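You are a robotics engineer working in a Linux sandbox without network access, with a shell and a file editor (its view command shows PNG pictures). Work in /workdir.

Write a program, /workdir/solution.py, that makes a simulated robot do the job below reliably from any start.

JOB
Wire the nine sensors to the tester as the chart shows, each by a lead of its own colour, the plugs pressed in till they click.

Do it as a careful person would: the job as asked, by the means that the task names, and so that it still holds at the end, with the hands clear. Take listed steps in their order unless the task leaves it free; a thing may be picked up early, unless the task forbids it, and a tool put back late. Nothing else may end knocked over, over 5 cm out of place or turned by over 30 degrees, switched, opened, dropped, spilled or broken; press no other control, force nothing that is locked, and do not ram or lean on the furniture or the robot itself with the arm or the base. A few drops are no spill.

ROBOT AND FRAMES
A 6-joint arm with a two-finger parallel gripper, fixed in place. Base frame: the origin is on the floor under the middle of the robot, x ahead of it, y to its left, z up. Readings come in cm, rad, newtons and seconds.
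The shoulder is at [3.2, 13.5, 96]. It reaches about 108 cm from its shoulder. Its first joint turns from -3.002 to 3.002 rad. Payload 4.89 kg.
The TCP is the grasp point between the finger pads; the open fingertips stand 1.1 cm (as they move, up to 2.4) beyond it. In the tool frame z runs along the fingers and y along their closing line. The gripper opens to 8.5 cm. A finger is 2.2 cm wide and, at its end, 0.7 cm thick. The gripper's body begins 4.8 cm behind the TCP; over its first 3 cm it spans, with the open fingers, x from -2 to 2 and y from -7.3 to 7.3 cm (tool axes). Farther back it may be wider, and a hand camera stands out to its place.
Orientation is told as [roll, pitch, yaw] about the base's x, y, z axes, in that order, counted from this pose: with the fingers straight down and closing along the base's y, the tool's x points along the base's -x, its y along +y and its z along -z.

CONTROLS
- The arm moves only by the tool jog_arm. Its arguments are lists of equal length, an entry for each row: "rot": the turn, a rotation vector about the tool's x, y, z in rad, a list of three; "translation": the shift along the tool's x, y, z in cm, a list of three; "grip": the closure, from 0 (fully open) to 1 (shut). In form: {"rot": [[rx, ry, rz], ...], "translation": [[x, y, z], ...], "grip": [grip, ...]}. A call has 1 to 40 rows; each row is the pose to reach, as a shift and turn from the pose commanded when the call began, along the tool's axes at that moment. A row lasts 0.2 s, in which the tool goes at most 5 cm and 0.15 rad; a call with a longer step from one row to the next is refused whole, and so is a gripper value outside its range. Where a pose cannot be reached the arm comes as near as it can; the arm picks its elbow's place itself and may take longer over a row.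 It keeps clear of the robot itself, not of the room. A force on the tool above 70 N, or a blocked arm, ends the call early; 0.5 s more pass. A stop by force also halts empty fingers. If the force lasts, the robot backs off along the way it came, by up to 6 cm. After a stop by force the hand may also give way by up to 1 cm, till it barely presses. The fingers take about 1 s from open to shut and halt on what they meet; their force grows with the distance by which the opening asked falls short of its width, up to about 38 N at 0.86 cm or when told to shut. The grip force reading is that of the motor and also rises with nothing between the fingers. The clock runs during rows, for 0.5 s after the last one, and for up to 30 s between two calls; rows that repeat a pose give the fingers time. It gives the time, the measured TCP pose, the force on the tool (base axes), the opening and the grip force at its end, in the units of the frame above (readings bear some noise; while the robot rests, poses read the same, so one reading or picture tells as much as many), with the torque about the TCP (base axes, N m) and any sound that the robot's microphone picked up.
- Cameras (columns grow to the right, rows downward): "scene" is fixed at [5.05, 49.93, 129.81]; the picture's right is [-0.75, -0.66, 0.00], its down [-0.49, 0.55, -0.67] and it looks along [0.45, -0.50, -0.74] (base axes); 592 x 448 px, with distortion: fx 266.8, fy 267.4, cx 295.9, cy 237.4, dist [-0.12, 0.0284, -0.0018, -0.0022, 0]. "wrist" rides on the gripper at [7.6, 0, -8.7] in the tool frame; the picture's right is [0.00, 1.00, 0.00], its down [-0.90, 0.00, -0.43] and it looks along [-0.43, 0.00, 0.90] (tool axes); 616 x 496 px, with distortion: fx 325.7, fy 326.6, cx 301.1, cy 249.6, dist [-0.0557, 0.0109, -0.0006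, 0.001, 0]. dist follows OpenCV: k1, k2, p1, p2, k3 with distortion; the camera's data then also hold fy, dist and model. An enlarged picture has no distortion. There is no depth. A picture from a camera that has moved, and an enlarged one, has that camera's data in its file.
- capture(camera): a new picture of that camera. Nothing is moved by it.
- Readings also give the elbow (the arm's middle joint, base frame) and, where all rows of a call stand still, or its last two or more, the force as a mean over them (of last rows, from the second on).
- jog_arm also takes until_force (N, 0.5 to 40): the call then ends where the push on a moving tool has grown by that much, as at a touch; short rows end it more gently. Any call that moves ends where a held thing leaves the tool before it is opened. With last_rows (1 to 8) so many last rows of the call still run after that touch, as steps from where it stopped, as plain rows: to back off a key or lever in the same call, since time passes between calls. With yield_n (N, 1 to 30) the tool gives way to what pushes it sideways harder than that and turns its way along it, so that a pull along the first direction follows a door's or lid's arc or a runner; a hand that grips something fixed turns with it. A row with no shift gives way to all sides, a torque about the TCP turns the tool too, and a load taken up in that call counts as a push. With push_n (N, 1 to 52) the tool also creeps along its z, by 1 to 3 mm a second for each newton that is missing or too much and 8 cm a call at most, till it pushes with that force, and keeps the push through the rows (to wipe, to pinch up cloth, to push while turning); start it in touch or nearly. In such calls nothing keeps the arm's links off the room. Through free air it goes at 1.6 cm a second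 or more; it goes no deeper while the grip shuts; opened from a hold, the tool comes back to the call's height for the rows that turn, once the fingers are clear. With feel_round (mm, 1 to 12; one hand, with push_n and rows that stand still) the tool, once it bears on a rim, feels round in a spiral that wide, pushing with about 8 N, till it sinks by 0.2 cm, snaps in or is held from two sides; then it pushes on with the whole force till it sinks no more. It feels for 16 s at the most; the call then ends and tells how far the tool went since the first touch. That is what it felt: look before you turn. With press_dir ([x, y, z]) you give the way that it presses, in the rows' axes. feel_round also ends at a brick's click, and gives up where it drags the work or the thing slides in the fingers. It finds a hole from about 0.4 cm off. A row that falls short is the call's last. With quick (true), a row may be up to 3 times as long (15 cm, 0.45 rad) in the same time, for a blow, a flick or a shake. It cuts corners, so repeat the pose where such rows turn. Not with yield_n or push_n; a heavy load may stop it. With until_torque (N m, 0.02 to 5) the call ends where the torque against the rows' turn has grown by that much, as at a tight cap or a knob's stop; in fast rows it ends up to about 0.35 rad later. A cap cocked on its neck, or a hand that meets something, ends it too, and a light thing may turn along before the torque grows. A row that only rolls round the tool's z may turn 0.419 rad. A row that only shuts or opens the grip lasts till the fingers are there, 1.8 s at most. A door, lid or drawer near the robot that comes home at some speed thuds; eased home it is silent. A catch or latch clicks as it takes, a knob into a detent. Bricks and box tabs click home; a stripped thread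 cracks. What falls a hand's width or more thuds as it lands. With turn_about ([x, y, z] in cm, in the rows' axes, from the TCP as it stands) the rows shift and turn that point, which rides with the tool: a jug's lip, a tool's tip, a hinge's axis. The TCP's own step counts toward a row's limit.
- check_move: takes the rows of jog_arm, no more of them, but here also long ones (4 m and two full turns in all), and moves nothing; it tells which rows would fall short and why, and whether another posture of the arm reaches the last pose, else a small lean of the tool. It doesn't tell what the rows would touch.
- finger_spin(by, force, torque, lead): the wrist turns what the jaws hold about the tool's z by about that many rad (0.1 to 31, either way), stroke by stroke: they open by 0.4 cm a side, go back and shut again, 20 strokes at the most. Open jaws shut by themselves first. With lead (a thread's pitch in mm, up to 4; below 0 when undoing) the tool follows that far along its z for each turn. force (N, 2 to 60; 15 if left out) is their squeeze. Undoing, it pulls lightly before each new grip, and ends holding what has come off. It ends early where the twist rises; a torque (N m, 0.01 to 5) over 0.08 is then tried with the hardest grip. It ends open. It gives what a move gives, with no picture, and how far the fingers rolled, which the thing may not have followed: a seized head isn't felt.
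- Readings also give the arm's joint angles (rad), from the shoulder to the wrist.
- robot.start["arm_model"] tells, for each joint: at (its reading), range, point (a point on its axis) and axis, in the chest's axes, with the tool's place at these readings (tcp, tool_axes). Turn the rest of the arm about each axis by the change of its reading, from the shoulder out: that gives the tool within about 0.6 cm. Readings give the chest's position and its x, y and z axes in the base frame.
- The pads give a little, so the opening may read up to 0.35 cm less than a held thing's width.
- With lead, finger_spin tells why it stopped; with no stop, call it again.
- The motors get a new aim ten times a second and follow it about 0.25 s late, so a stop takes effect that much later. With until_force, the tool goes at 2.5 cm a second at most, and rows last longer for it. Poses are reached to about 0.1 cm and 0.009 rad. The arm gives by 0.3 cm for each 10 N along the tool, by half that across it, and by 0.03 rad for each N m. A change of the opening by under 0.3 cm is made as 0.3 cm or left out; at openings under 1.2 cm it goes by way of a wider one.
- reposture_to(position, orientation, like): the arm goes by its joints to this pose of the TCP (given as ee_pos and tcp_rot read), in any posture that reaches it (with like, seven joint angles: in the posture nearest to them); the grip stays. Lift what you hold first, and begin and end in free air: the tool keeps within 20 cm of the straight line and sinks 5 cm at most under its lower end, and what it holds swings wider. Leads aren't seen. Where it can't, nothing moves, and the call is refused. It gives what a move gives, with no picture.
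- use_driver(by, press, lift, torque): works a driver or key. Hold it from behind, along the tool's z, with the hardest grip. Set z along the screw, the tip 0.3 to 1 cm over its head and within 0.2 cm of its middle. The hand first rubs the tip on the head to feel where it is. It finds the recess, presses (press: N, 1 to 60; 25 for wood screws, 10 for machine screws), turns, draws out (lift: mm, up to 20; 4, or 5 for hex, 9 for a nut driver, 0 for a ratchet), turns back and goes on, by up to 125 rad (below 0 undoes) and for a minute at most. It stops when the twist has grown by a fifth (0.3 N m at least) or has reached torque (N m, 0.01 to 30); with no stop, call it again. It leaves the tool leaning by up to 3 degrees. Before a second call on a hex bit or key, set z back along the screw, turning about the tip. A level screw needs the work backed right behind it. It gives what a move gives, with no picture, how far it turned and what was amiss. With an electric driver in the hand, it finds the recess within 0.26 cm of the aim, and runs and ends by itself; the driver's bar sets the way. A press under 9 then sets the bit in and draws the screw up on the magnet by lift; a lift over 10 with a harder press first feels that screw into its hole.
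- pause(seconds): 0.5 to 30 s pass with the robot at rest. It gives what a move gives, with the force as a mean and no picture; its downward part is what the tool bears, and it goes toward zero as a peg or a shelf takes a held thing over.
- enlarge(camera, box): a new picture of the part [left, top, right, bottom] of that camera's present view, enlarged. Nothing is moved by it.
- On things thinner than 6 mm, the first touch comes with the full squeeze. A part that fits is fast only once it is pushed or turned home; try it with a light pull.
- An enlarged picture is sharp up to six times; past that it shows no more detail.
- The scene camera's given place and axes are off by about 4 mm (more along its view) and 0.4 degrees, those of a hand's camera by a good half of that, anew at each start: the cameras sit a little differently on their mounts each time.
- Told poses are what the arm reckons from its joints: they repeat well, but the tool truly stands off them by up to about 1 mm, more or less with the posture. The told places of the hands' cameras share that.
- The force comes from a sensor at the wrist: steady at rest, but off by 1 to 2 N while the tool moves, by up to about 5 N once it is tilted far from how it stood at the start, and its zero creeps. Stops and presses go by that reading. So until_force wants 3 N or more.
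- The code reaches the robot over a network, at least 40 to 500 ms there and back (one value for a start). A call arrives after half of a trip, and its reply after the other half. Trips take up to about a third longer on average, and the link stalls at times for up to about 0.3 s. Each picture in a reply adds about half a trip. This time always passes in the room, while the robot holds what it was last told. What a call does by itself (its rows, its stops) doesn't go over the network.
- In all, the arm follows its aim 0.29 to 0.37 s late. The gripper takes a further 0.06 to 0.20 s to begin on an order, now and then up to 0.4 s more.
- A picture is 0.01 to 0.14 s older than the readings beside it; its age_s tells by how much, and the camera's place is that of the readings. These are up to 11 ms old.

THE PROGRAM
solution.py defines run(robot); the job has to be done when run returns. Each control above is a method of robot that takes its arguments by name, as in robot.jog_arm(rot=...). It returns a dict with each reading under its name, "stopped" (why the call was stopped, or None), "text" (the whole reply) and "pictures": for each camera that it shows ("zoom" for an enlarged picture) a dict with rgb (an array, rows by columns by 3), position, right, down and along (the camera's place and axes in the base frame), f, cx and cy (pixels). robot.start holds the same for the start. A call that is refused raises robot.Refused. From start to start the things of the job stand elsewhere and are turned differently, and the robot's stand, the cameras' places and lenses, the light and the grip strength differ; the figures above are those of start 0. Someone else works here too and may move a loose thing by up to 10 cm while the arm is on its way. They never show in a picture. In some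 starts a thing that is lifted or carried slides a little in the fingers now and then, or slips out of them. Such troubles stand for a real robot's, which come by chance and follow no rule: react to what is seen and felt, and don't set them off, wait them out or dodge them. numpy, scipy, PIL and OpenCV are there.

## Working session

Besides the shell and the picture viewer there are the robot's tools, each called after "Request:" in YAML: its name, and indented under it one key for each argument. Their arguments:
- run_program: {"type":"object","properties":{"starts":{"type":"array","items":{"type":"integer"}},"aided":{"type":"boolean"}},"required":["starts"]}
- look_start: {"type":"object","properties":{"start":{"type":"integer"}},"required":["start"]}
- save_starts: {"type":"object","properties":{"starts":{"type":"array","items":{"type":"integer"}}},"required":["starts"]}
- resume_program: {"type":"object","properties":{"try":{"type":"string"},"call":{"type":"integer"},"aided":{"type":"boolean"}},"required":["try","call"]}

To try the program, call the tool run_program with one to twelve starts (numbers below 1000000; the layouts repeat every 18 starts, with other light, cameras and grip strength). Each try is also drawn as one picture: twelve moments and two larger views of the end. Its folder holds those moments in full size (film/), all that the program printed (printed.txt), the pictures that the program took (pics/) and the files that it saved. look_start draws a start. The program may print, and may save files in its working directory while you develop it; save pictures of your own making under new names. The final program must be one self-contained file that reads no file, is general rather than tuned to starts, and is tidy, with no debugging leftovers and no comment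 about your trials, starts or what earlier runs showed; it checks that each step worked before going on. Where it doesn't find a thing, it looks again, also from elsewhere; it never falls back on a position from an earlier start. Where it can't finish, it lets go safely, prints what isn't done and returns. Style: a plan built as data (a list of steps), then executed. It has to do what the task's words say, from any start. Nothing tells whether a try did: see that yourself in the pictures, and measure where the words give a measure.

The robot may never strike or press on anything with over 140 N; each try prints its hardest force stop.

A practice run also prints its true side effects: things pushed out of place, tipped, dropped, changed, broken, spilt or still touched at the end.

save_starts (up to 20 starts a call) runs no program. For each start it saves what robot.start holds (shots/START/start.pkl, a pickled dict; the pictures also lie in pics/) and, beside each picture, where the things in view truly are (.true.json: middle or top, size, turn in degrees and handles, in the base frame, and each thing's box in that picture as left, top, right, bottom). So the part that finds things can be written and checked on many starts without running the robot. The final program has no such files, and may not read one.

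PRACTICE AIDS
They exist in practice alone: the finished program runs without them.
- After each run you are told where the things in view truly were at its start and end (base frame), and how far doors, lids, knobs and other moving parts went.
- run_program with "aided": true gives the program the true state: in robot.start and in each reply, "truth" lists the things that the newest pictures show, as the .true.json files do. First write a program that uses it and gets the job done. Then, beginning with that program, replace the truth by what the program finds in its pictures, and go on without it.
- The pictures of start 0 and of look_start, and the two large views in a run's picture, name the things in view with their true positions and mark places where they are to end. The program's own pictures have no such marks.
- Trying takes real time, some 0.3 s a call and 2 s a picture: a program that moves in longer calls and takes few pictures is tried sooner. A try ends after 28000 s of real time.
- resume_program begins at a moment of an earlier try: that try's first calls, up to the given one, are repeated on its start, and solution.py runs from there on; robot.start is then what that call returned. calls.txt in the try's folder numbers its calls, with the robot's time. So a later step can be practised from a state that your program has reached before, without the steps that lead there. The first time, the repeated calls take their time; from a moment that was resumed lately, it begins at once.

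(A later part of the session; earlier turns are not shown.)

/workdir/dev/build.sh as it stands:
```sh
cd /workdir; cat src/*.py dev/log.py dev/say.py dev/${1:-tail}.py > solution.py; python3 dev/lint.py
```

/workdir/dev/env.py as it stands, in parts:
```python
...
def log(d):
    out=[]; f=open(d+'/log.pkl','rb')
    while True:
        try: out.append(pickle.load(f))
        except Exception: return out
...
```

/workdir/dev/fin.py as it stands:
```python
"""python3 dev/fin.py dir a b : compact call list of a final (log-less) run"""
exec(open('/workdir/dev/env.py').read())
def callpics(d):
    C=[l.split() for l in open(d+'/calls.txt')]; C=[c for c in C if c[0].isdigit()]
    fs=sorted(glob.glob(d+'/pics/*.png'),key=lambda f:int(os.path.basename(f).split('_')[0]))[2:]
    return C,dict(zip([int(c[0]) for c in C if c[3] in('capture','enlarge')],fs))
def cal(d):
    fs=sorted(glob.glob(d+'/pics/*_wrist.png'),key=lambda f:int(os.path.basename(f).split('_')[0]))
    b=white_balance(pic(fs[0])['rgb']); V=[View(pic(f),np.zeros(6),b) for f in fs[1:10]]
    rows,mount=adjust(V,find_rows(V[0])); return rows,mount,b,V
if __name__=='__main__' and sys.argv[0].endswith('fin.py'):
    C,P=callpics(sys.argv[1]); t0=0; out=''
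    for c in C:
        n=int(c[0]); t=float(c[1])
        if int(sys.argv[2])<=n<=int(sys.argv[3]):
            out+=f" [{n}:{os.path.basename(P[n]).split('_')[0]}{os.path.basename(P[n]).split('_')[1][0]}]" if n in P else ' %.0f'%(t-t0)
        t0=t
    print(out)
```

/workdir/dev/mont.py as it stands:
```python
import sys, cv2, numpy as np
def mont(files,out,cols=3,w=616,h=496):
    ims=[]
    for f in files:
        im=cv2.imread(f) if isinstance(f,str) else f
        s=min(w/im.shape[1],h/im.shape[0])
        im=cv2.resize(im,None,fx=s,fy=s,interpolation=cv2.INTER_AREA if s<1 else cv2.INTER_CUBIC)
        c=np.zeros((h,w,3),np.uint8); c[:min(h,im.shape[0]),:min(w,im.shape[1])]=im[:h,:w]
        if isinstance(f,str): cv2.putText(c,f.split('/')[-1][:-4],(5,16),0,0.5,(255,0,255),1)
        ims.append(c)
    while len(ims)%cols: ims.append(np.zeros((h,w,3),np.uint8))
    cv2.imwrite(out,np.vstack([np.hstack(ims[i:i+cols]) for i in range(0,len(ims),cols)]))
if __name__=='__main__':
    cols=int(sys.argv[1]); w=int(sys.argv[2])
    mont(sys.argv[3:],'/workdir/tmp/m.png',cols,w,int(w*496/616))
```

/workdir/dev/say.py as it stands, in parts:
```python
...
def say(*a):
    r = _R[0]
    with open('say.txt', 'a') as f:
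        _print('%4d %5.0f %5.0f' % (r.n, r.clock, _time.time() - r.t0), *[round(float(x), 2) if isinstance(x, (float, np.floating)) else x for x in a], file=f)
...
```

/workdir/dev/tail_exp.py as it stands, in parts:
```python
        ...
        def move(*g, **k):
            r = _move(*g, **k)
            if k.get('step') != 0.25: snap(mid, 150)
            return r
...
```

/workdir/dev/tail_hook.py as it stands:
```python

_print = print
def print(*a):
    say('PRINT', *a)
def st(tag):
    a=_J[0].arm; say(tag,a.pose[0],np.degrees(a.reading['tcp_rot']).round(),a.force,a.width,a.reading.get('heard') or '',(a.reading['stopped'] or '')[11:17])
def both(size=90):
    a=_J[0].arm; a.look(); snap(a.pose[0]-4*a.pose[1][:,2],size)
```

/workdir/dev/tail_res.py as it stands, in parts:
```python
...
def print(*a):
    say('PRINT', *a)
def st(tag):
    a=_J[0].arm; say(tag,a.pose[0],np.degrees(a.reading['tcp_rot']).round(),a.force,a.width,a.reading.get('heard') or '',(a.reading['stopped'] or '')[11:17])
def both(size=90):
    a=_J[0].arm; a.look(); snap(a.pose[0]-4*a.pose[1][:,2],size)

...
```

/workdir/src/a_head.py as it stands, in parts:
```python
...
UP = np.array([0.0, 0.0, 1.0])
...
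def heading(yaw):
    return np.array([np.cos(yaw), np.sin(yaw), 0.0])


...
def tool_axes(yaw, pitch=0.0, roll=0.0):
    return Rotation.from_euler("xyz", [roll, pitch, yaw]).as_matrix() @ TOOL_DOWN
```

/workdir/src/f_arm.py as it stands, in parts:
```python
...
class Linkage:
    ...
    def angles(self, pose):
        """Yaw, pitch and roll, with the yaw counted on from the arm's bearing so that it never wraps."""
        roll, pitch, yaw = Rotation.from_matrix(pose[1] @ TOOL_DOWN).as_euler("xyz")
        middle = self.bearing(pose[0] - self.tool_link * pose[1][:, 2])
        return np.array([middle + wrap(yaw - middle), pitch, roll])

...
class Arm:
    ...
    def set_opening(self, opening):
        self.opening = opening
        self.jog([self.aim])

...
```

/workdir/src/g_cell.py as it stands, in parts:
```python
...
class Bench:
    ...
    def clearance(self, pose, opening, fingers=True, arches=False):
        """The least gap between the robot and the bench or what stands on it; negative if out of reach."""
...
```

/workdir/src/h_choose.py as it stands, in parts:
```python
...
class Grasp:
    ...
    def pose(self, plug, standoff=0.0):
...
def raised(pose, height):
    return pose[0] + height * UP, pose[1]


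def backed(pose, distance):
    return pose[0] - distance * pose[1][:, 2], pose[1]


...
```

Request:
resume_program:
  try: "033_start45"
  call: 459
  aided: true

```text
start 45: the program ran to its end; ended at 1332 s after 10 calls; force stops 0; side effects: pt lead2 is still touched; pt lead7 is still touched; picture: runs/036_start45/film.png
truly, at the start (base frame, cm): red lead middle [63.5, 19.4, 74.3]; red plug middle [62.9, 9.8, 74.7], turned 69.0 degrees; red plug middle [66.3, 11.9, 74.7], turned -119.0 degrees; yellow lead middle [60.6, 34.3, 74.3]; yellow plug middle [57.9, 25.2, 74.7], turned -107.0 degrees; yellow plug middle [61.9, 24.9, 74.7], turned 174.0 degrees; blue lead middle [67.7, -29.3, 74.6]; blue plug middle [63.4, -22.2, 74.7], turned -117.0 degrees; blue plug middle [67.2, -21.0, 74.7], turned -31.0 degrees; red lead middle [78.0, 34.4, 74.3]; red plug middle [78.0, 25.0, 74.7], turned -79.0 degrees; red plug middle [81.9, 25.8, 74.7], turned -43.0 degrees; yellow lead middle [66.4, -18.3, 75.0]; yellow plug middle [62.5, -14.3, 74.7], turned 179.0 degrees; yellow plug middle [66.4, -13.6, 74.7], turned -145.0 degrees; blue lead middle [76.8, -44.1, 74.3]
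truly, at the end (base frame, cm): red lead middle [83.9, -7.4, 86.2]; red plug middle [75.5, -14.0, 82.0], turned -104.0 degrees; red plug middle [86.0, 2.0, 82.4], turned -147.0 degrees; yellow lead middle [79.8, -10.8, 84.5]; yellow plug middle [75.5, -18.0, 82.0], turned -105.0 degrees; yellow plug middle [86.0, -6.0, 82.5], turned -177.0 degrees; blue lead middle [78.6, -7.6, 85.8]; blue plug middle [75.5, 2.0, 82.1], turned -90.0 degrees; blue plug middle [86.0, -14.0, 82.5], turned 102.0 degrees; red lead middle [80.2, 6.5, 86.3]; red plug middle [86.0, 6.0, 82.5], turned 175.0 degrees; red plug middle [75.5, 10.1, 82.1], turned 106.0 degrees; yellow lead middle [82.2, -0.3, 84.7]; yellow plug middle [75.5, 6.1, 82.1], turned -150.0 degrees; yellow plug middle [86.0, -2.0, 82.4], turned 60.0 degrees; blue lead middle [79.9, -19.3, 90.7]
```

Request:
resume_program:
  try: "033_start43"
  call: 505
  aided: true

```text
start 43: the program ran to its end; ended at 1268 s after 10 calls; force stops 0; side effects: pt lead8 is still touched; picture: runs/037_start43/film.png
truly, at the start (base frame, cm): red lead middle [58.6, 30.0, 74.3]; red plug middle [58.7, 20.6, 74.7], turned -78.0 degrees; red plug middle [62.6, 21.5, 74.7], turned -42.0 degrees; yellow lead middle [69.7, 37.4, 74.3]; yellow plug middle [66.9, 28.4, 74.7], turned -97.0 degrees; yellow plug middle [70.9, 28.0, 74.7], turned -60.0 degrees; blue lead middle [57.1, -21.3, 74.3]; blue plug middle [59.2, -12.0, 74.7], turned -23.0 degrees; blue plug middle [62.8, -13.7, 74.7], turned 9.0 degrees; red lead middle [82.8, 42.9, 74.3]; red plug middle [77.6, 34.7, 74.7], turned 108.0 degrees; red plug middle [81.8, 33.7, 74.7], turned -142.0 degrees; yellow lead middle [63.6, -6.1, 74.3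]; yellow plug middle [63.8, 3.5, 74.7], turned -81.0 degrees; yellow plug middle [67.5, 1.8, 74.7], turned -69.0 degrees; blue lead middle [81.6, -35.1, 74.7]
truly, at the end (base frame, cm): red lead middle [78.8, 5.7, 87.4]; red plug middle [75.5, -4.0, 82.0], turned -91.0 degrees; yellow lead middle [83.2, 15.4, 84.1]; yellow plug middle [86.0, 8.0, 82.4], turned -104.0 degrees; blue lead middle [78.4, 2.7, 88.5]; blue plug middle [86.0, -4.0, 82.4], turned 108.0 degrees; yellow lead middle [80.6, -0.7, 82.6]; yellow plug middle [86.0, 4.0, 82.5], turned -19.0 degrees; yellow plug middle [75.5, -8.1, 82.1], turned 74.0 degrees; blue lead middle [70.1, -17.8, 75.5]; blue plug middle [79.1, -19.9, 74.7], turned -107.0 degrees; blue plug middle [78.0, -22.6, 74.7], turned -123.0 degrees; red lead middle [80.5, 20.3, 89.6]; yellow lead middle [79.7, 1.2, 87.4]; yellow plug middle [86.0, 0.0, 82.4], turned 2.0 degrees; yellow plug middle [75.5, 4.0, 82.0], turned 75.0 degrees
```

```bash
cd /workdir; cat runs/03[4-7]_*/say.txt | cut -c1-120; python3 dev/mont.py 3 600 runs/034*/pics/*zoom.png runs/034*/pics/*wrist.png runs/035*/pics/*zoom.png runs/035*/pics/*wrist.png
```

```text
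   4  1012    11 open [80.49  8.7  83.91] [  1. -32. -91.] [0.7 1.3 1.3] 2.56  
   5  1014    18 back [80.5  10.81 87.22] [  0. -32. -91.] [ 2.   1.2 -1. ] 2.6  
   8  1016    24 up [80.41 10.72 87.93] [ -0. -33. -90.] [ 1.5  0.9 -1.3] 2.56  row 1:
   4  1163    12 open [65.41 -3.97 83.76] [  0. -30.  90.] [-0.3 -0.2  3.1] 2.56  
   5  1165    21 back [65.44 -5.99 87.09] [  0. -31.  90.] [-1.2  0.4 -0.3] 2.56  
   8  1167    29 up [65.39 -5.98 87.81] [  1. -31.  90.] [ 0.1  0.5 -0.4] 2.56  row 1:
   4  1326    17 open [75.17 -7.85 83.87] [  3. -42. -84.] [-0.5 -0.2  2.1] 2.61  
   5  1328    23 back [75.04 -7.29 84.24] [  2. -42. -84.] [-0.4 -1.4 -3.1] 2.55  row 1:
   8  1330    31 up [75.04 -7.41 84.44] [  2. -43. -84.] [-1.2 -1.3 -2.8] 2.55  row 1:
   4  1263     7 open [83.83 -7.82 84.19] [ -0. -42.  -2.] [ 1.3 -0.3 -0.6] 2.6  
   5  1266    12 back [81.09 -7.83 87.12] [ -0. -42.  -2.] [ 2.   0.2 -1.2] 2.6  
   8  1268    17 up [81.22 -7.77 89.74] [ -0. -42.  -2.] [ 1.9  0.8 -1.4] 2.6  row 1:
```

```bash
cd /workdir; cp -r runs/03[4-7]_* keep/; python3 - <<'EOF'
import glob,sys
sys.path.insert(0,'dev'); from mont import mont
F=[]
for d in sorted(glob.glob('runs/03[4-7]_*')):
    Z=sorted(glob.glob(d+'/pics/*zoom.png')); W=sorted(glob.glob(d+'/pics/*wrist.png')); F+=[Z[-3],Z[-1],W[-1]]
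mont(F[:6],'tmp/m.png',3,616,496); mont(F[6:],'tmp/m2.png',3,616,496)
EOF
```

```text
(no output)
```

View /workdir/tmp/m.png

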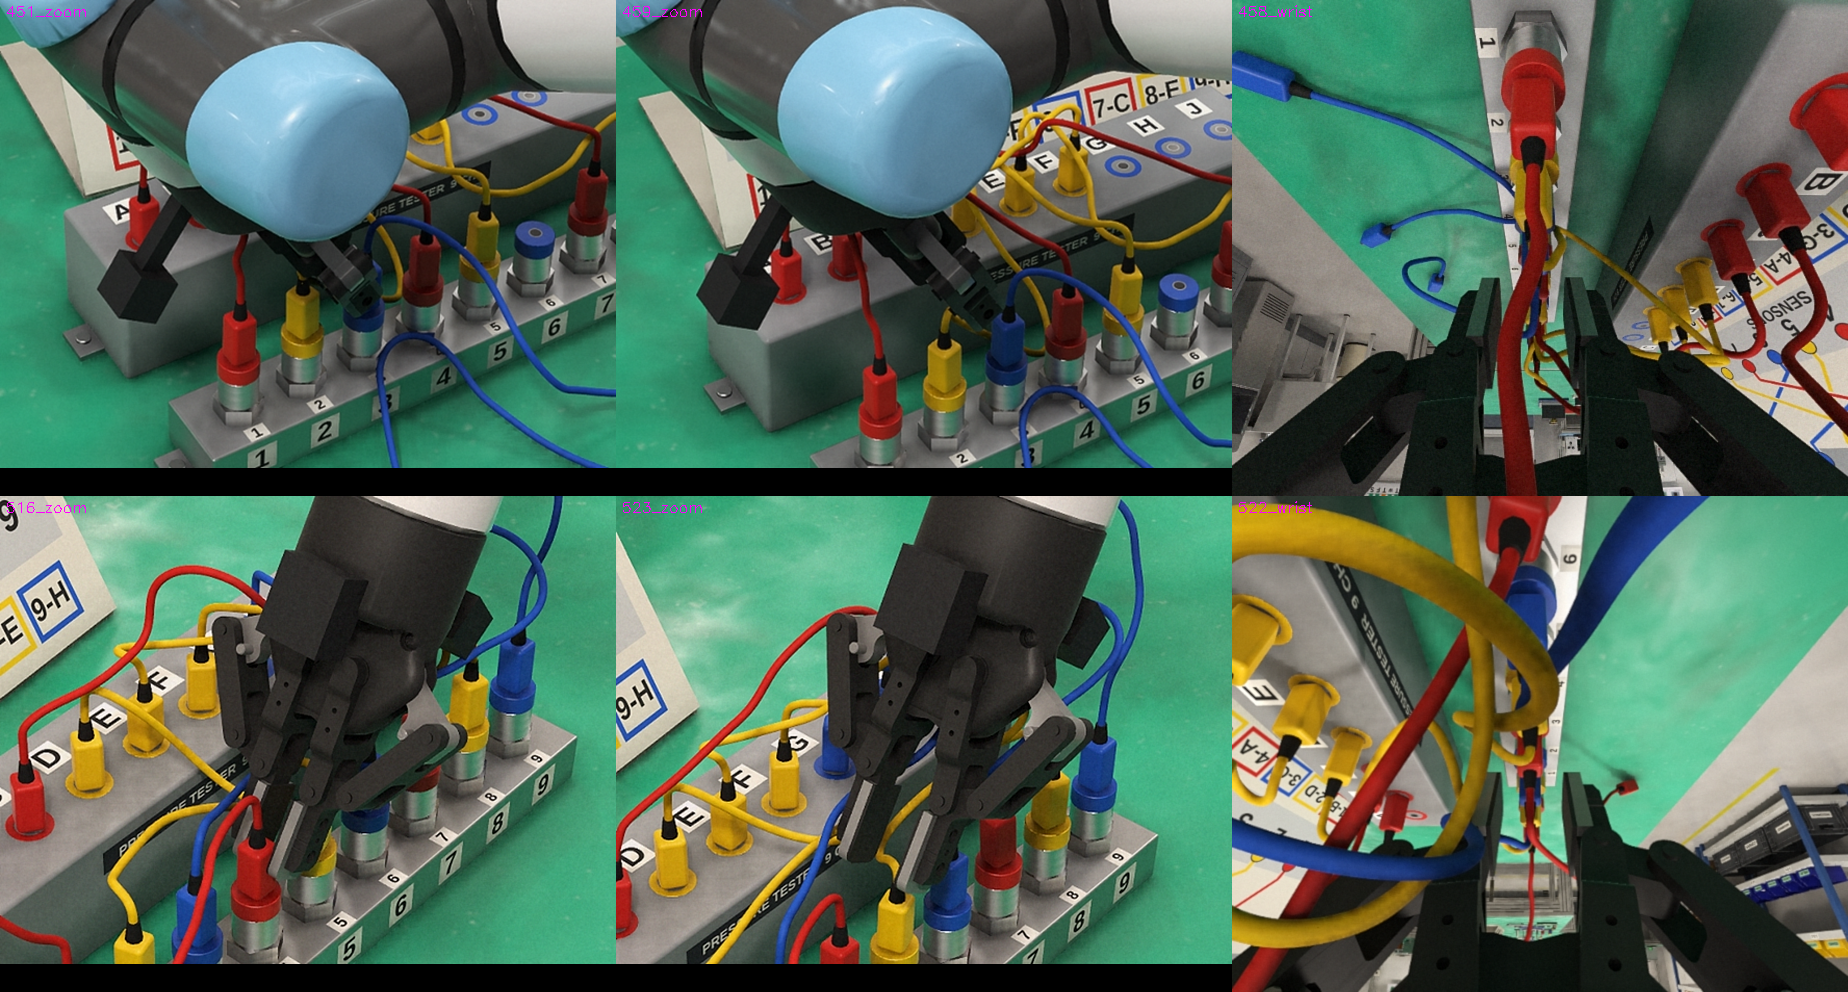

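View /workdir/tmp/m2.png

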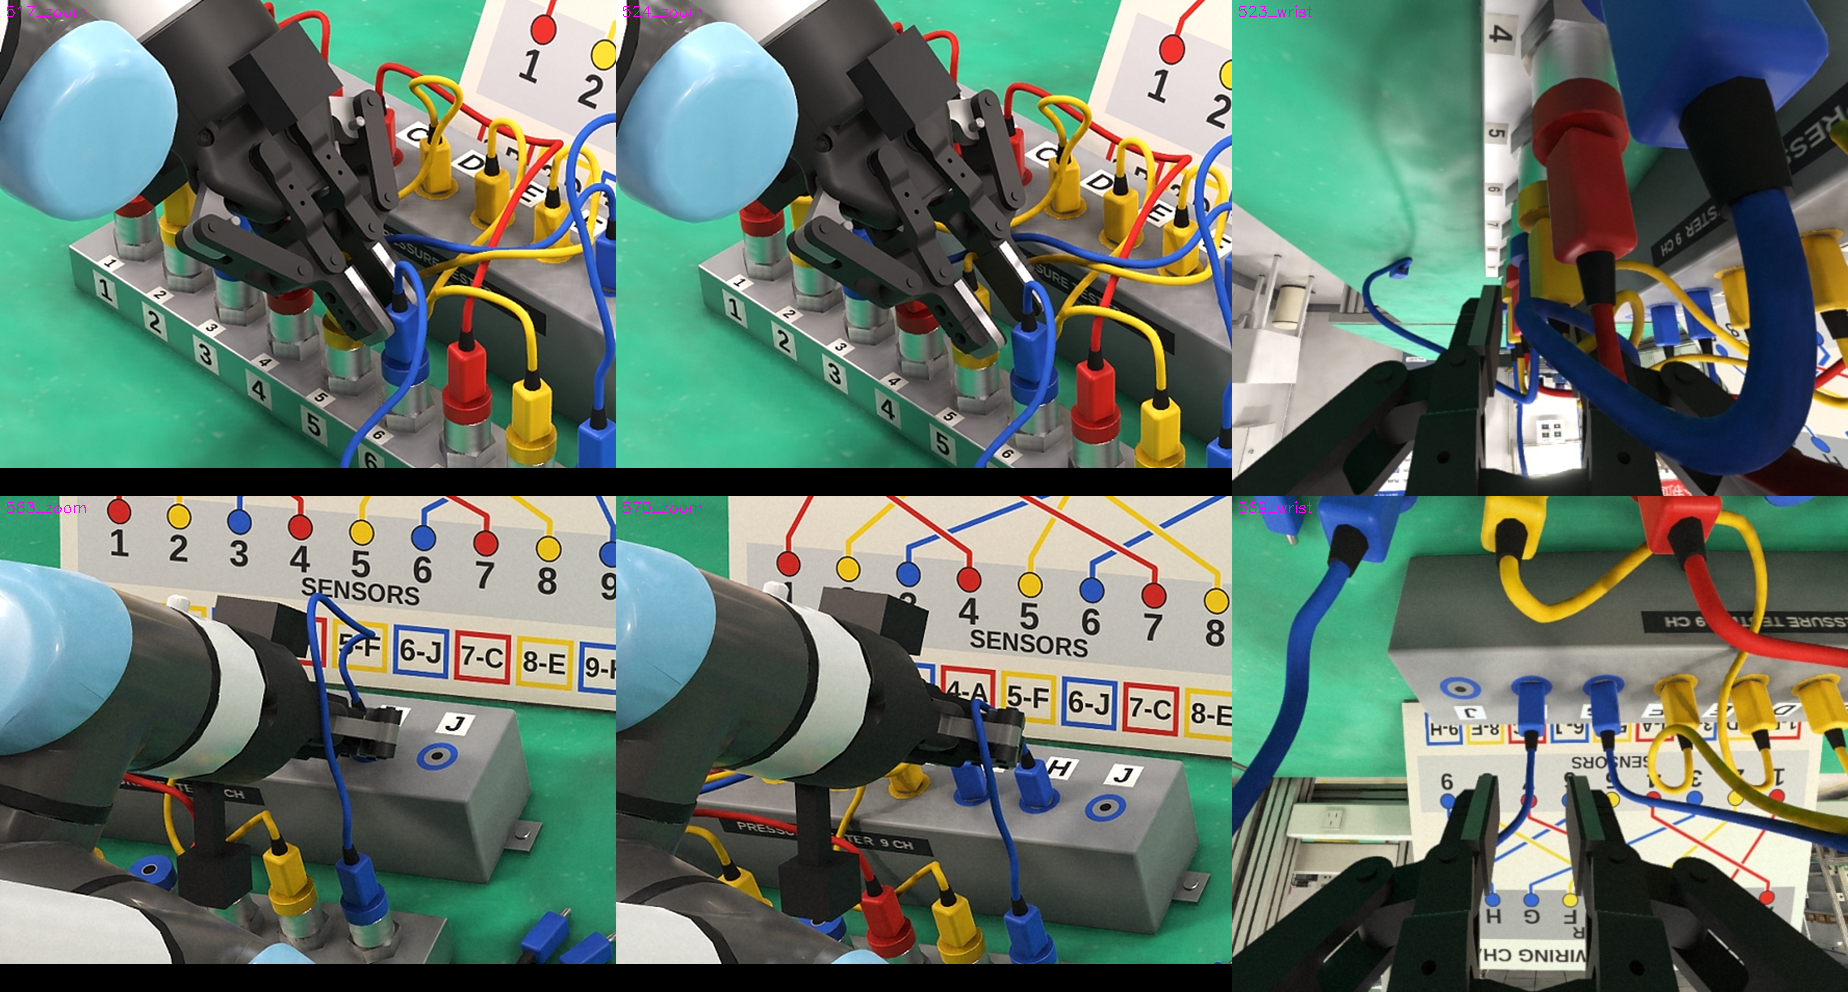

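```bash
cd /workdir; cat >> dev/env.py <<'EOF'
def cl(d,a,b):
    for n,name,k,o,t in log(d):
        if a<=n<=b and 'ee_pos' in o: print(n,np.round(o['ee_pos'],1),np.degrees(o['tcp_rot']).round()[1:],o['ft_force'],o['moment'],o['width'],o.get('heard') or '',(o['stopped'] or '')[11:17])
EOF
python3 - <<'EOF'
exec(open('/workdir/dev/env.py').read())
cl('runs/033_start45',450,469); cl('runs/033_start45',550,562)
print([o['text'] for n,name,k,o,t in log('runs/033_start45') if n==463][0][:700])
EOF
sed -n '/def secure/,/def hoist/p' src/i_job.py | tail -14; sed -n '/def hoist/,+7p' src/i_job.py
```

```text
450 [ 70.3 -13.7  91.7] [   0. -106.] [-0.4, 1.1, -0.2] [-0.13, -0.09, 0.0] 1.39  
452 [71.  -8.7 90.2] [-35. -86.] [-0.2, 0.3, -0.4] [-0.03, -0.04, 0.0] 1.39  
453 [75.2 -7.8 86.1] [-41. -82.] [-1.3, 0.3, 0.0] [-0.04, -0.08, 0.03] 1.39  
455 [75.2 -7.8 85.6] [-41. -83.] [0.9, 0.2, 3.4] [0.02, -0.02, -0.09] 1.39  
456 [75.3 -7.8 84.7] [-41. -83.] [1.8, 0.2, 3.5] [0.08, -0.07, -0.07] 1.39  row 8:
457 [75.2 -7.8 83.8] [-42. -83.] [0.0, -3.4, 30.9] [-0.2, -0.12, -0.1] 1.39 snap 
458 [75.2 -7.8 83.8] [-42. -84.] [0.0, -1.4, 27.3] [0.17, 0.09, -0.25] 1.39  
459 [75.2 -7.8 83.8] [-42. -84.] [4.0, -1.1, 4.4] [0.25, -0.03, -0.12] 1.39  
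460 [75.2 -7.9 83.9] [-42. -84.] [-0.6, -0.1, 2.2] [0.06, -0.06, 0.02] 2.61  
461 [75.  -7.2 84.2] [-43. -84.] [0.0, -1.5, -3.0] [-0.09, -0.01, -0.04] 2.55  row 1:
462 [75.  -7.2 84.4] [-43. -83.] [-0.9, -1.7, -4.9] [-0.12, -0.01, -0.01] 2.55  row 1:
463 [75.  -7.2 84.4] [-43. -83.] [-1.0, -2.2, -5.5] [-0.13, -0.01, -0.01] 2.55  row 1:
464 [75.  -7.1 84.5] [-43. -84.] [-1.0, -2.8, -6.4] [-0.13, 0.02, -0.04] 2.55  row 1:
465 [75.1 -7.2 84.5] [-43. -84.] [-1.6, -2.0, -6.5] [-0.19, 0.02, -0.01] 2.55  row 1:
466 [74.9 -7.1 84.5] [-43. -84.] [-1.3, -2.6, -6.6] [-0.16, 0.05, -0.04] 2.55  row 1:
467 [75.  -7.1 84.8] [-43. -84.] [-0.2, 0.1, -0.2] [-0.04, -0.05, -0.01] 2.61 pop row 1:
468 [74.2 -1.7 86.7] [-43. -84.] [-0.1, -0.7, 2.3] [-0.01, -0.06, -0.02] 2.61  row 2:
469 [ 75.5 -11.1  99.6] [-42. -84.] [-0.1, 0.2, -0.3] [-0.06, -0.04, -0.01] 2.61  
550 [ 82.5 -10.   99.6] [-30.   2.] [0.3, 1.0, 0.8] [-0.09, 0.06, -0.04] 2.61  
551 [84.4 -9.9 84.1] [-30.   2.] [-0.3, 1.5, 2.4] [-0.14, 0.12, -0.09] 2.61  
552 [ 84.4 -10.   84.1] [-30.   2.] [-0.2, 0.2, 2.3] [-0.18, 0.06, -0.11] 1.39  
553 [84.4 -9.9 87.1] [-30.   2.] [0.2, 1.3, -0.2] [-0.11, 0.08, -0.07] 1.39 pop 
554 [84.3 -9.9 90.5] [-30.   2.] [-0.3, 2.2, -1.2] [-0.19, 0.15, -0.1] 1.39  row 2:
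555 [84.4 -9.9 84.8] [-30.   2.] [0.0, 0.0, 0.7] [-0.1, 0.1, -0.04] 1.39  row 2:
557 [84.2 -9.8 90.5] [-29.   2.] [-0.4, 1.9, -1.2] [-0.14, 0.07, -0.08] 1.39  row 3:
558 [84.3 -9.9 85. ] [-29.   2.] [2.5, 0.6, 0.8] [-0.12, 0.01, -0.06] 1.39  row 2:
559 [ 84.4 -10.   84.7] [-29.   2.] [3.3, 0.5, -1.6] [-0.16, 0.0, -0.09] 1.39  row 1:
560 [84.3 -9.9 84.9] [-29.   2.] [0.4, 1.8, 0.9] [-0.16, 0.07, -0.09] 2.61  
561 [ 82.3 -10.   88.3] [-29.   2.] [0.3, 0.9, 0.7] [-0.08, 0.05, -0.05] 2.61  
562 [ 82.3 -10.  101.3] [-29.   2.] [0.2, 1.0, 0.5] [-0.09, 0.04, -0.07] 2.61  
clock: 1328.6
ee_pos: [75.01, -7.16, 84.42]
tcp_rot: [0.021, -0.747, -1.452]
ft_force: [-1.0, -2.2, -5.5]
moment: [-0.13, -0.01, -0.01]
width: 2.55
finger_force: 0.1
joint angles: [-0.065, 0.724, 0.0, 1.627, 2.545, 2.299, 1.307]
elbow: [34.1, -1.11, 127.79]
joints allow a turn about the tool's z of: [1.745, -4.363]
chest position: [0.0, -0.0, 96.0]
chest axes: [[1.0, 0.0, -0.0002], [0.0, 1.0, 0.0001], [0.0002, -0.0001, 1.0]]
stopped in row 1: the force on the tool changed by as much as was asked; the commanded pose now lies on the row's line, as far along as the tool got
            arm.set_opening(arm.width + 0.45)
            arm.move(*(replace(grasp, lean=lean, opening=arm.opening).pose(plug) for lean in leans), until_force=7)
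            say("REGRIP", np.degrees(grasp.lean), grasp.cost, arm.reading["stopped"])
            snap(plug.tip, 60)
            if not (self.close_on(plug) and self.inspect()[1]):
                break
            plug = self.held.carried(arm.pose)
            if self.held.fit_to_press:
                self.feel(grasp.pose(plug, 2))
                return
        self.withdraw()
        raise Trouble("the plug sits badly in the fingers")

    def hoist(self, place):
    def hoist(self, place):
        """Lift the held lead off the place where it lies till it hangs free in front of the sensors."""
        arm, bench = self.arm, self.bench
        yaw = arm.linkage.angles(arm.aim)[0]
        back, left, _ = bench.frame.local(place)
        front = bench.place(-11, left, 0)
        # A lead that lies among the sockets has to come straight up, or its plug wedges between them.
        routes = [(bench.place(4, np.clip(left + aside, -20, 20), 0), HANG + 20) for aside in (0, 10, -10)]
```

```bash
cd /workdir; cat > tmp/body8.py <<'EOF'
def body(job):
    arm=job.arm; arm.set_opening(2.6); st('open')
    start=arm.aim; yaw,pitch,_=arm.linkage.angles(start)
    tips=start[0]+start[1]@[0,0,1.8]
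    def at(dy,p,h=0,f=0):
        A=tool_axes(yaw+dy,p); return tips-A@[0,0,1.8]+h*UP-f*heading(yaw),A
    up=next(p for p in (0,-.1,-.2,-.3,-.4,pitch) if job.bench.clearance(at(0,p,12),2.6,fingers=False)>0.5 and job.bench.clearance(at(0,p,1),2.6,fingers=False)>0.5)
    arm.move(at(0,up,1.0),until_force=5); st('upright'); both()
    arm.move(at(0,up,12),until_force=4); st('rise'); both()
EOF
python3 dev/mkhook.py tmp/body8.py
```

```text
(no output)
```

Request:
resume_program:
  try: "033_start43"
  call: 505
  aided: true

```text
start 43: the program ran to its end; ended at 1268 s after 9 calls; force stops 0; side effects: pt lead8 is still touched; picture: runs/038_start43/film.png
truly, at the start (base frame, cm): red lead middle [58.6, 30.0, 74.3]; red plug middle [58.7, 20.6, 74.7], turned -78.0 degrees; red plug middle [62.6, 21.5, 74.7], turned -42.0 degrees; yellow lead middle [69.7, 37.4, 74.3]; yellow plug middle [66.9, 28.4, 74.7], turned -97.0 degrees; yellow plug middle [70.9, 28.0, 74.7], turned -60.0 degrees; blue lead middle [57.1, -21.3, 74.3]; blue plug middle [59.2, -12.0, 74.7], turned -23.0 degrees; blue plug middle [62.8, -13.7, 74.7], turned 9.0 degrees; red lead middle [82.8, 42.9, 74.3]; red plug middle [77.6, 34.7, 74.7], turned 108.0 degrees; red plug middle [81.8, 33.7, 74.7], turned -142.0 degrees; yellow lead middle [63.6, -6.1, 74.3]; yellow plug middle [63.8, 3.5, 74.7], turned -81.0 degrees; yellow plug middle [67.5, 1.8, 74.7], turned -69.0 degrees; blue lead middle [81.6, -35.1, 74.7]
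truly, at the end (base frame, cm): red lead middle [78.8, 5.7, 87.4]; red plug middle [75.5, -4.0, 82.0], turned -91.0 degrees; red plug middle [86.0, 12.0, 82.4], turned 71.0 degrees; yellow lead middle [83.2, 15.4, 84.1]; yellow plug middle [75.5, 16.0, 82.0], turned -105.0 degrees; yellow plug middle [86.0, 8.0, 82.4], turned -104.0 degrees; blue lead middle [78.4, 2.7, 88.5]; blue plug middle [75.5, 12.0, 82.1], turned -90.0 degrees; blue plug middle [86.0, -4.0, 82.4], turned 108.0 degrees; red lead middle [79.1, 16.1, 88.0]; red plug middle [75.5, 8.0, 82.0], turned -102.0 degrees; red plug middle [86.0, 20.0, 82.4], turned 86.0 degrees; yellow lead middle [80.6, -0.7, 82.6]; yellow plug middle [86.0, 4.0, 82.5], turned -19.0 degrees; yellow plug middle [75.5, -8.1, 82.1], turned 74.0 degrees; blue lead middle [70.1, -17.8, 75.5]
```

Request:
resume_program:
  try: "033_start45"
  call: 459
  aided: true

```text
start 45: the program ran to its end; ended at 1337 s after 9 calls; force stops 0; side effects: none; picture: runs/039_start45/film.png
truly, at the start (base frame, cm): red lead middle [63.5, 19.4, 74.3]; red plug middle [62.9, 9.8, 74.7], turned 69.0 degrees; red plug middle [66.3, 11.9, 74.7], turned -119.0 degrees; yellow lead middle [60.6, 34.3, 74.3]; yellow plug middle [57.9, 25.2, 74.7], turned -107.0 degrees; yellow plug middle [61.9, 24.9, 74.7], turned 174.0 degrees; blue lead middle [67.7, -29.3, 74.6]; blue plug middle [63.4, -22.2, 74.7], turned -117.0 degrees; blue plug middle [67.2, -21.0, 74.7], turned -31.0 degrees; red lead middle [78.0, 34.4, 74.3]; red plug middle [78.0, 25.0, 74.7], turned -79.0 degrees; red plug middle [81.9, 25.8, 74.7], turned -43.0 degrees; yellow lead middle [66.4, -18.3, 75.0]; yellow plug middle [62.5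, -14.3, 74.7], turned 179.0 degrees; yellow plug middle [66.4, -13.6, 74.7], turned -145.0 degrees; blue lead middle [76.8, -44.1, 74.3]
truly, at the end (base frame, cm): red lead middle [83.9, -7.4, 86.1]; red plug middle [75.5, -14.0, 82.0], turned -104.0 degrees; red plug middle [86.0, 2.0, 82.4], turned -147.0 degrees; yellow lead middle [79.8, -10.8, 84.5]; yellow plug middle [75.5, -18.0, 82.0], turned -105.0 degrees; yellow plug middle [86.0, -6.0, 82.5], turned -177.0 degrees; blue lead middle [77.7, -7.7, 86.6]; blue plug middle [75.5, 2.0, 82.1], turned -90.0 degrees; blue plug middle [86.0, -14.0, 82.5], turned 102.0 degrees; red lead middle [80.2, 6.5, 86.3]; red plug middle [86.0, 6.0, 82.5], turned 175.0 degrees; red plug middle [75.5, 10.1, 82.1], turned 106.0 degrees; yellow lead middle [82.2, -0.3, 84.7]; yellow plug middle [75.5, 6.1, 82.1], turned -150.0 degrees; yellow plug middle [86.0, -2.0, 82.4], turned 60.0 degrees; blue lead middle [79.9, -19.3, 90.7]
```

```bash
cd /workdir; cat runs/03[89]_*/say.txt | cut -c1-120
```

```text
   2  1263     5 open [83.83 -7.84 84.21] [ -0. -42.  -2.] [ 1.2 -0.4 -0.3] 2.6  
   4  1266    11 upright [85.   -7.92 85.57] [ 0.  0. -2.] [0.2 0.1 0. ] 2.6  
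   7  1268    16 rise [84.97 -7.84 88.15] [ 0.  0. -2.] [-0.1  0.6 -2.3] 2.56  row 1:
   2  1326    11 open [75.18 -7.87 83.9 ] [  2. -41. -84.] [-0.5 -0.1  1.7] 2.61  
   4  1329    19 upright [75.21 -9.04 85.12] [ -0.  -0. -84.] [-1.   1.1 -0.3] 2.61  
   7  1335    30 rise [75.29 -8.87 96.07] [ -0.  -0. -84.] [-0.9  0.9 -0.6] 2.61  
```

```bash
cd /workdir; sed -i "s/a.force,a.width,/a.force,a.reading['moment'],a.width,/" dev/tail_hook.py; cat > tmp/body9.py <<'EOF'
def body(job):
    arm=job.arm; arm.set_opening(2.6)
    start=arm.aim; yaw,pitch,_=arm.linkage.angles(start)
    tips=start[0]+start[1]@[0,0,1.8]
    def at(p,r,h=0,s=0):
        A=tool_axes(yaw,p,r); return tips-A@[0,0,1.8]+h*UP+s*start[1][:,1],A
    up=next(p for p in (0,-.1,-.2,-.3,-.4,pitch) if job.bench.clearance(at(p,0,12),2.6,fingers=False)>0.5 and job.bench.clearance(at(p,0,1),2.6,fingers=False)>0.5)
    arm.move(at(up,0,1.0),until_force=5); st('upright'); m=np.array(arm.reading['moment'])
    if arm.move(at(up,0,14),until_force=4): st('FREE'); return
    st('rise'); h=arm.pose[0][2]-at(up,0)[0][2]
    side=-np.sign((arm.reading['moment']-m)@heading(yaw)); say(side,h,[job.bench.clearance(at(up,-side*.5,h+k,-side*k),2.6,fingers=False) for k in (0,5)])
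    arm.move(at(up,-side*0.5,h),until_force=6); st('rolled'); both()
    arm.move(at(up,-side*0.5,h+5,-side*6),at(up,-side*0.5,h+12,-side*6),until_force=4); st('away'); both()
EOF
python3 dev/mkhook.py tmp/body9.py
```

```text
(no output)
```

Request:
resume_program:
  try: "033_start43"
  call: 505
  aided: true

```text
start 43: the program ran to its end; ended at 1272 s after 11 calls; force stops 0; side effects: pt lead8 is still touched; picture: runs/040_start43/film.png
truly, at the start (base frame, cm): red lead middle [58.6, 30.0, 74.3]; red plug middle [58.7, 20.6, 74.7], turned -78.0 degrees; red plug middle [62.6, 21.5, 74.7], turned -42.0 degrees; yellow lead middle [69.7, 37.4, 74.3]; yellow plug middle [66.9, 28.4, 74.7], turned -97.0 degrees; yellow plug middle [70.9, 28.0, 74.7], turned -60.0 degrees; blue lead middle [57.1, -21.3, 74.3]; blue plug middle [59.2, -12.0, 74.7], turned -23.0 degrees; blue plug middle [62.8, -13.7, 74.7], turned 9.0 degrees; red lead middle [82.8, 42.9, 74.3]; red plug middle [77.6, 34.7, 74.7], turned 108.0 degrees; red plug middle [81.8, 33.7, 74.7], turned -142.0 degrees; yellow lead middle [63.6, -6.1, 74.3]; yellow plug middle [63.8, 3.5, 74.7], turned -81.0 degrees; yellow plug middle [67.5, 1.8, 74.7], turned -69.0 degrees; blue lead middle [81.6, -35.1, 74.7]
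truly, at the end (base frame, cm): red lead middle [78.8, 5.7, 87.4]; red plug middle [75.5, -4.0, 82.0], turned -91.0 degrees; red plug middle [86.0, 12.0, 82.4], turned 71.0 degrees; yellow lead middle [83.2, 15.4, 84.1]; yellow plug middle [75.5, 16.0, 82.0], turned -105.0 degrees; yellow plug middle [86.0, 8.0, 82.4], turned -104.0 degrees; blue lead middle [78.4, 2.7, 88.5]; blue plug middle [75.5, 12.0, 82.1], turned -90.0 degrees; blue plug middle [86.0, -4.0, 82.4], turned 108.0 degrees; red lead middle [79.1, 16.1, 88.0]; red plug middle [75.5, 8.0, 82.0], turned -102.0 degrees; red plug middle [86.0, 20.0, 82.4], turned 86.0 degrees; yellow lead middle [80.6, -0.7, 82.6]; yellow plug middle [86.0, 4.0, 82.5], turned -19.0 degrees; yellow plug middle [75.5, -8.1, 82.1], turned 74.0 degrees; blue lead middle [70.1, -17.8, 75.5]
```

Request:
resume_program:
  try: "033_start32"
  call: 459
  aided: true

```text
start 32: the program ran to its end; ended at 1170 s after 4 calls; force stops 0; side effects: none; picture: runs/041_start32/film.png
truly, at the start (base frame, cm): red lead middle [53.4, 19.0, 74.3]; red plug middle [48.9, 10.5, 74.7], turned 73.0 degrees; red plug middle [52.8, 9.8, 74.7], turned 6.0 degrees; yellow lead middle [48.0, 33.6, 74.3]; yellow plug middle [48.2, 24.2, 74.7], turned -78.0 degrees; yellow plug middle [52.1, 25.1, 74.7], turned -109.0 degrees; blue lead middle [51.7, -41.6, 74.3]; blue plug middle [49.4, -32.4, 74.7], turned -59.0 degrees; blue plug middle [53.4, -32.3, 74.7], turned 12.0 degrees; red lead middle [72.9, 30.7, 74.5]; red plug middle [66.0, 24.5, 74.7], turned -46.0 degrees; red plug middle [69.4, 21.8, 74.7], turned -17.0 degrees; yellow lead middle [55.8, -7.4, 74.3]; yellow plug middle [55.0, 2.1,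 74.7], turned -94.0 degrees; yellow plug middle [58.9, 1.6, 74.7], turned -29.0 degrees; blue lead middle [70.3, -41.1, 74.3]
truly, at the end (base frame, cm): red lead middle [70.4, -5.8, 89.0]; red plug middle [65.5, -14.0, 82.0], turned -104.0 degrees; red plug middle [76.0, 2.0, 82.5], turned -123.0 degrees; yellow lead middle [69.2, -11.8, 86.4]; yellow plug middle [76.0, -10.0, 82.4], turned -42.0 degrees; yellow plug middle [65.5, -6.0, 82.0], turned 106.0 degrees; blue lead middle [68.3, -8.0, 87.3]; blue plug middle [65.5, 2.0, 82.0], turned -89.0 degrees; blue plug middle [76.0, -14.0, 82.4], turned 125.0 degrees; red lead middle [70.3, 11.2, 89.5]; red plug middle [65.5, 9.9, 82.0], turned -89.0 degrees; red plug middle [76.0, 6.0, 82.4], turned 31.0 degrees; yellow lead middle [69.2, -1.7, 85.7]; yellow plug middle [65.5, 6.0, 82.1], turned -74.0 degrees; yellow plug middle [76.0, -2.0, 82.4], turned 145.0 degrees; blue lead middle [70.5, -23.3, 89.1]
```

Request:
resume_program:
  try: "033_start119"
  call: 398
  aided: true

```text
start 119: the program ran to its end; ended at 1023 s after 10 calls; force stops 0; side effects: pt lead6 is still touched; picture: runs/042_start119/film.png
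truly, at the start (base frame, cm): red lead middle [65.0, 24.3, 74.4]; red plug middle [65.9, 14.9, 74.7], turned -153.0 degrees; red plug middle [69.5, 16.6, 74.7], turned -71.0 degrees; yellow lead middle [65.7, 32.5, 74.3]; yellow plug middle [66.9, 23.2, 74.7], turned 114.0 degrees; yellow plug middle [70.7, 24.5, 74.7], turned -24.0 degrees; blue lead middle [67.8, -40.8, 74.5]; blue plug middle [64.5, -32.0, 74.7], turned -90.0 degrees; blue plug middle [68.0, -31.3, 74.7], turned -79.0 degrees; red lead middle [74.0, 32.4, 74.3]; red plug middle [76.0, 23.2, 74.7], turned -67.0 degrees; red plug middle [79.6, 24.8, 74.7], turned -31.0 degrees; yellow lead middle [75.0, -11.3, 74.3]; yellow plug middle [69.9, -3.8, 74.7], turned -101.0 degrees; yellow plug middle [73.3, -1.7, 74.7], turned 94.0 degrees; blue lead middle [82.3, -41.0, 74.3]
truly, at the end (base frame, cm): red lead middle [86.8, -1.1, 87.3]; red plug middle [80.5, -9.0, 82.0], turned -105.0 degrees; red plug middle [91.0, 7.0, 82.4], turned -92.0 degrees; yellow lead middle [84.4, -5.1, 85.2]; yellow plug middle [80.5, -13.0, 82.0], turned -106.0 degrees; blue lead middle [74.1, 5.3, 75.8]; blue plug middle [65.9, -2.4, 74.7], turned -23.0 degrees; blue plug middle [65.9, 12.7, 74.7], turned -27.0 degrees; red lead middle [85.4, 14.0, 89.9]; red plug middle [80.5, 15.0, 82.0], turned -90.0 degrees; red plug middle [91.0, 11.0, 82.4], turned 91.0 degrees; yellow lead middle [85.0, 4.9, 82.4]; yellow plug middle [80.6, 11.0, 82.0], turned -74.0 degrees; yellow plug middle [91.0, 3.0, 82.4], turned 62.0 degrees; blue lead middle [73.8, 0.1, 80.5]; blue plug middle [80.5, 7.0, 82.0], turned -91.0 degrees
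```

```bash
cd /workdir; cat runs/04[012]_*/say.txt | cut -c1-140
```

```text
   4  1266    12 upright [85.   -7.92 85.57] [ 0.  0. -2.] [0.2 0.1 0. ] [0.03, 0.02, -0.03] 2.6  
   5  1268    15 rise [84.96 -7.85 88.16] [ 0.  0. -2.] [ 0.   0.5 -2. ] [0.11, 0.06, -0.04] 2.56  row 1:
   5  1268    15 -1.0 3.5 [3.8879045939066597, 6.549178860837452]
   6  1270    18 rolled [85.04 -8.96 88.07] [28.  0. -1.] [ 0.  -0.4 -1. ] [0.16, 0.0, -0.01] 2.6  
   9  1272    22 away [85.08 -7.59 89.16] [28.  0. -1.] [-0.3 -1.2  0.4] [0.17, 0.0, -0.02] 2.6  row 1:
   3  1164    16 upright [65.47 -3.07 85.02] [ 0. -0. 90.] [-0.3 -0.5  1.7] [0.01, 0.04, 0.01] 2.59  
   4  1170    27 FREE [65.44 -3.04 97.94] [ 0. -0. 90.] [ 0.1 -0.2  1.3] [0.03, 0.01, 0.01] 2.59  
   3  1014    17 upright [80.47  7.9  85.06] [  0.  -1. -90.] [ 0.3 -0.1  0.1] [0.01, 0.07, -0.01] 2.6  
   4  1017    22 rise [80.42  7.93 87.83] [ -0.  -1. -90.] [ 0.   0.1 -1.5] [0.01, 0.1, 0.0] 2.56  row 1:
   4  1017    22 1.0 3.75 [3.952268497529408, 6.680851036900625]
   5  1018    25 rolled [81.42  7.83 87.64] [-28.   0. -91.] [0.3 0.6 1. ] [-0.05, -0.05, 0.09] 2.6  
   8  1023    35 away [75.91  7.81 91.81] [-29.   0. -91.] [ 1.2  0.3 -1.2] [0.01, 0.22, 0.1] 2.6  row 3:
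```

```bash
cd /workdir; python3 dev/mont.py 3 560 $(ls runs/038*/pics/*zoom.png | tail -1) $(ls runs/040*/pics/*zoom.png | tail -1) $(ls runs/042*/pics/*zoom.png | tail -1)
```

```text
(no output)
```

View /workdir/tmp/m.png

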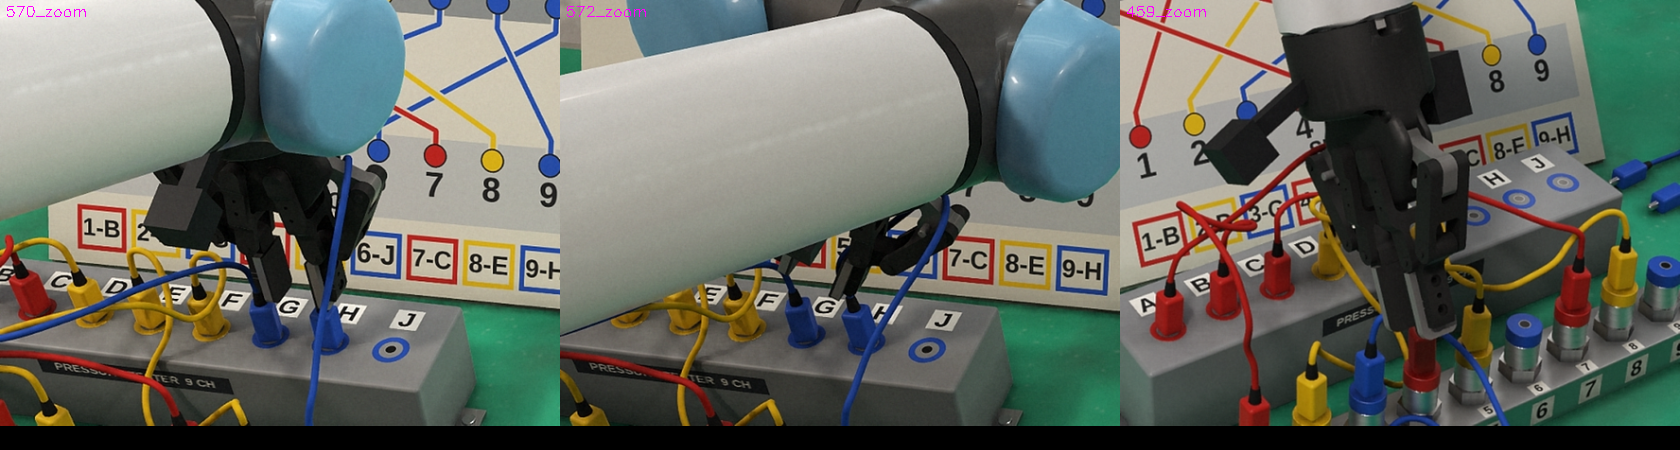

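```bash
cd /workdir; cat > tmp/k2.py <<'EOF'
exec(open('dev/env.py').read())
import collections
tot=collections.Counter()
for d in sorted(sum([glob.glob('runs/'+g) for g in sys.argv[1:]],[])):
    L={n:(k,o) for n,name,k,o,t in log(d) if 'ee_pos' in o}; S=[l.split() for l in open(d+'/say.txt')]; S=[w for w in S if len(w)>3 and w[0].isdigit()]
    R=[int(w[0]) for w in S if w[3]=='RETREAT']
    zs=[o['ee_pos'][0] for k,o in L.values() if 'snap' in str(o.get('heard'))]; mid=(min(zs)+max(zs))/2
    for n,(k,o) in L.items():
        if 'snap' in str(o.get('heard')):
            kind='t' if o['ee_pos'][0]>mid else 's'; y=np.degrees(o['tcp_rot'][2]); key=kind,int(round(abs(y)/45)*45)
            tot[key]+=1; r=[m for m in R if n<m<n+8]
            while r and r[-1]+1 in R: r.append(r[-1]+1)
            if r:
                w=[w[4] for w in S if w[3]=='WIRE' and int(w[0])<n][-1]
                print(d[5:],n,w,kind,round(y),round(np.degrees(o['tcp_rot'][1])),'stops',len(r),'z',[round(L[m][1]['ee_pos'][2]) for m in r[:3]],'pop'*any('pop' in str(L[m][1].get('heard')) for m in r+[r[-1]+1] if m in L))
print(sorted(tot.items()))
EOF
python3 tmp/k2.py '019_*' '02[012]_*' '033_*'
```

```text
019_start11 300 4-A s 105 -32 stops 3 z [88, 88, 88] 
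019_start11 355 5-F s 105 -31 stops 8 z [87, 87, 87] 
019_start7 489 9-H t 104 -38 stops 7 z [88, 88, 88] pop
020_start0 863 6-J s -90 -31 stops 4 z [88, 88, 88] 
021_start0 304 7-C s 90 -36 stops 5 z [87, 87, 87] 
021_start5 187 3-G s -45 -36 stops 2 z [87, 87] 
021_start7 186 7-C s 90 -32 stops 3 z [87, 87, 88] 
021_start7 377 6-J s -90 -33 stops 2 z [88, 88] 
021_start7 430 1-B s 90 -32 stops 1 z [88] 
022_start27 420 4-A s 90 -32 stops 3 z [91, 90, 90] 
022_start33 369 7-C s 90 -37 stops 3 z [91, 91, 88] 
033_start119 396 3-G s -90 -31 stops 5 z [88, 88, 88] 
033_start32 457 4-A s 90 -31 stops 5 z [88, 88, 88] 
033_start43 503 9-H t -2 -42 stops 12 z [90, 90, 89] 
033_start45 457 6-J s -83 -42 stops 7 z [84, 84, 84] pop
[(('s', 0), 17), (('s', 45), 20), (('s', 90), 221), (('s', 135), 9), (('t', 0), 38), (('t', 45), 4), (('t', 90), 114), (('t', 135), 83), (('t', 180), 7)]
```

```bash
cd /workdir; cat > tmp/body9.py <<'EOF'
def body(job):
    arm=job.arm; arm.set_opening(2.6)
    start=arm.aim; yaw,pitch,_=arm.linkage.angles(start)
    arm.move(backed(start,4),until_force=5); b=arm.aim; arm.move(raised(b,12),until_force=5); st('hooked')
    tips=start[0]+start[1]@[-0.5,0,2.3]
    def at(dy,h=0):
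        A=tool_axes(yaw+dy); return tips+(2.3+h)*UP,A
    arm.move(b,at(0,1.6),until_force=5); st('upright')
    for dy in (2.2,-2.2):
        dy=next(d for d in dy*np.array([1,.8,.6,.4,.2,0]) if abs(arm.linkage.angles(at(d))[0]-yaw-d)<1 and job.bench.clearance(at(d,1.6),2.6,fingers=False)>0.5)
        ok=arm.move(at(dy,1.6),until_force=5); st(f'spun {dy}')
        if arm.move(raised(arm.aim,14),until_force=4): st('FREE'); break
        st('rise'); both(); arm.move(raised(arm.aim,at(0,1.6)[0][2]-arm.aim[0][2]),until_force=7)
EOF
python3 dev/mkhook.py tmp/body9.py
```

```text
(no output)
```

Request:
resume_program:
  try: "033_start43"
  call: 505
  aided: true

```text
start 43: the program ran to its end; ended at 1288 s after 13 calls; force stops 0; side effects: none; picture: runs/043_start43/film.png
truly, at the start (base frame, cm): red lead middle [58.6, 30.0, 74.3]; red plug middle [58.7, 20.6, 74.7], turned -78.0 degrees; red plug middle [62.6, 21.5, 74.7], turned -42.0 degrees; yellow lead middle [69.7, 37.4, 74.3]; yellow plug middle [66.9, 28.4, 74.7], turned -97.0 degrees; yellow plug middle [70.9, 28.0, 74.7], turned -60.0 degrees; blue lead middle [57.1, -21.3, 74.3]; blue plug middle [59.2, -12.0, 74.7], turned -23.0 degrees; blue plug middle [62.8, -13.7, 74.7], turned 9.0 degrees; red lead middle [82.8, 42.9, 74.3]; red plug middle [77.6, 34.7, 74.7], turned 108.0 degrees; red plug middle [81.8, 33.7, 74.7], turned -142.0 degrees; yellow lead middle [63.6, -6.1, 74.3]; yellow plug middle [63.8, 3.5, 74.7], turned -81.0 degrees; yellow plug middle [67.5, 1.8, 74.7], turned -69.0 degrees; blue lead middle [81.6, -35.1, 74.7]
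truly, at the end (base frame, cm): red lead middle [78.8, 5.7, 87.4]; red plug middle [75.5, -4.0, 82.0], turned -91.0 degrees; red plug middle [86.0, 12.0, 82.4], turned 71.0 degrees; yellow lead middle [83.2, 15.4, 84.1]; yellow plug middle [75.5, 16.0, 82.0], turned -105.0 degrees; yellow plug middle [86.0, 8.0, 82.4], turned -104.0 degrees; blue lead middle [78.4, 2.7, 88.5]; blue plug middle [75.5, 12.0, 82.1], turned -90.0 degrees; blue plug middle [86.0, -4.0, 82.4], turned 108.0 degrees; red lead middle [79.1, 16.1, 88.0]; red plug middle [75.5, 8.0, 82.0], turned -102.0 degrees; red plug middle [86.0, 20.0, 82.4], turned 86.0 degrees; yellow lead middle [80.6, -0.7, 82.6]; yellow plug middle [86.0, 4.0, 82.5], turned -19.0 degrees; yellow plug middle [75.5, -8.1, 82.1], turned 74.0 degrees; blue lead middle [70.1, -17.8, 75.5]
```

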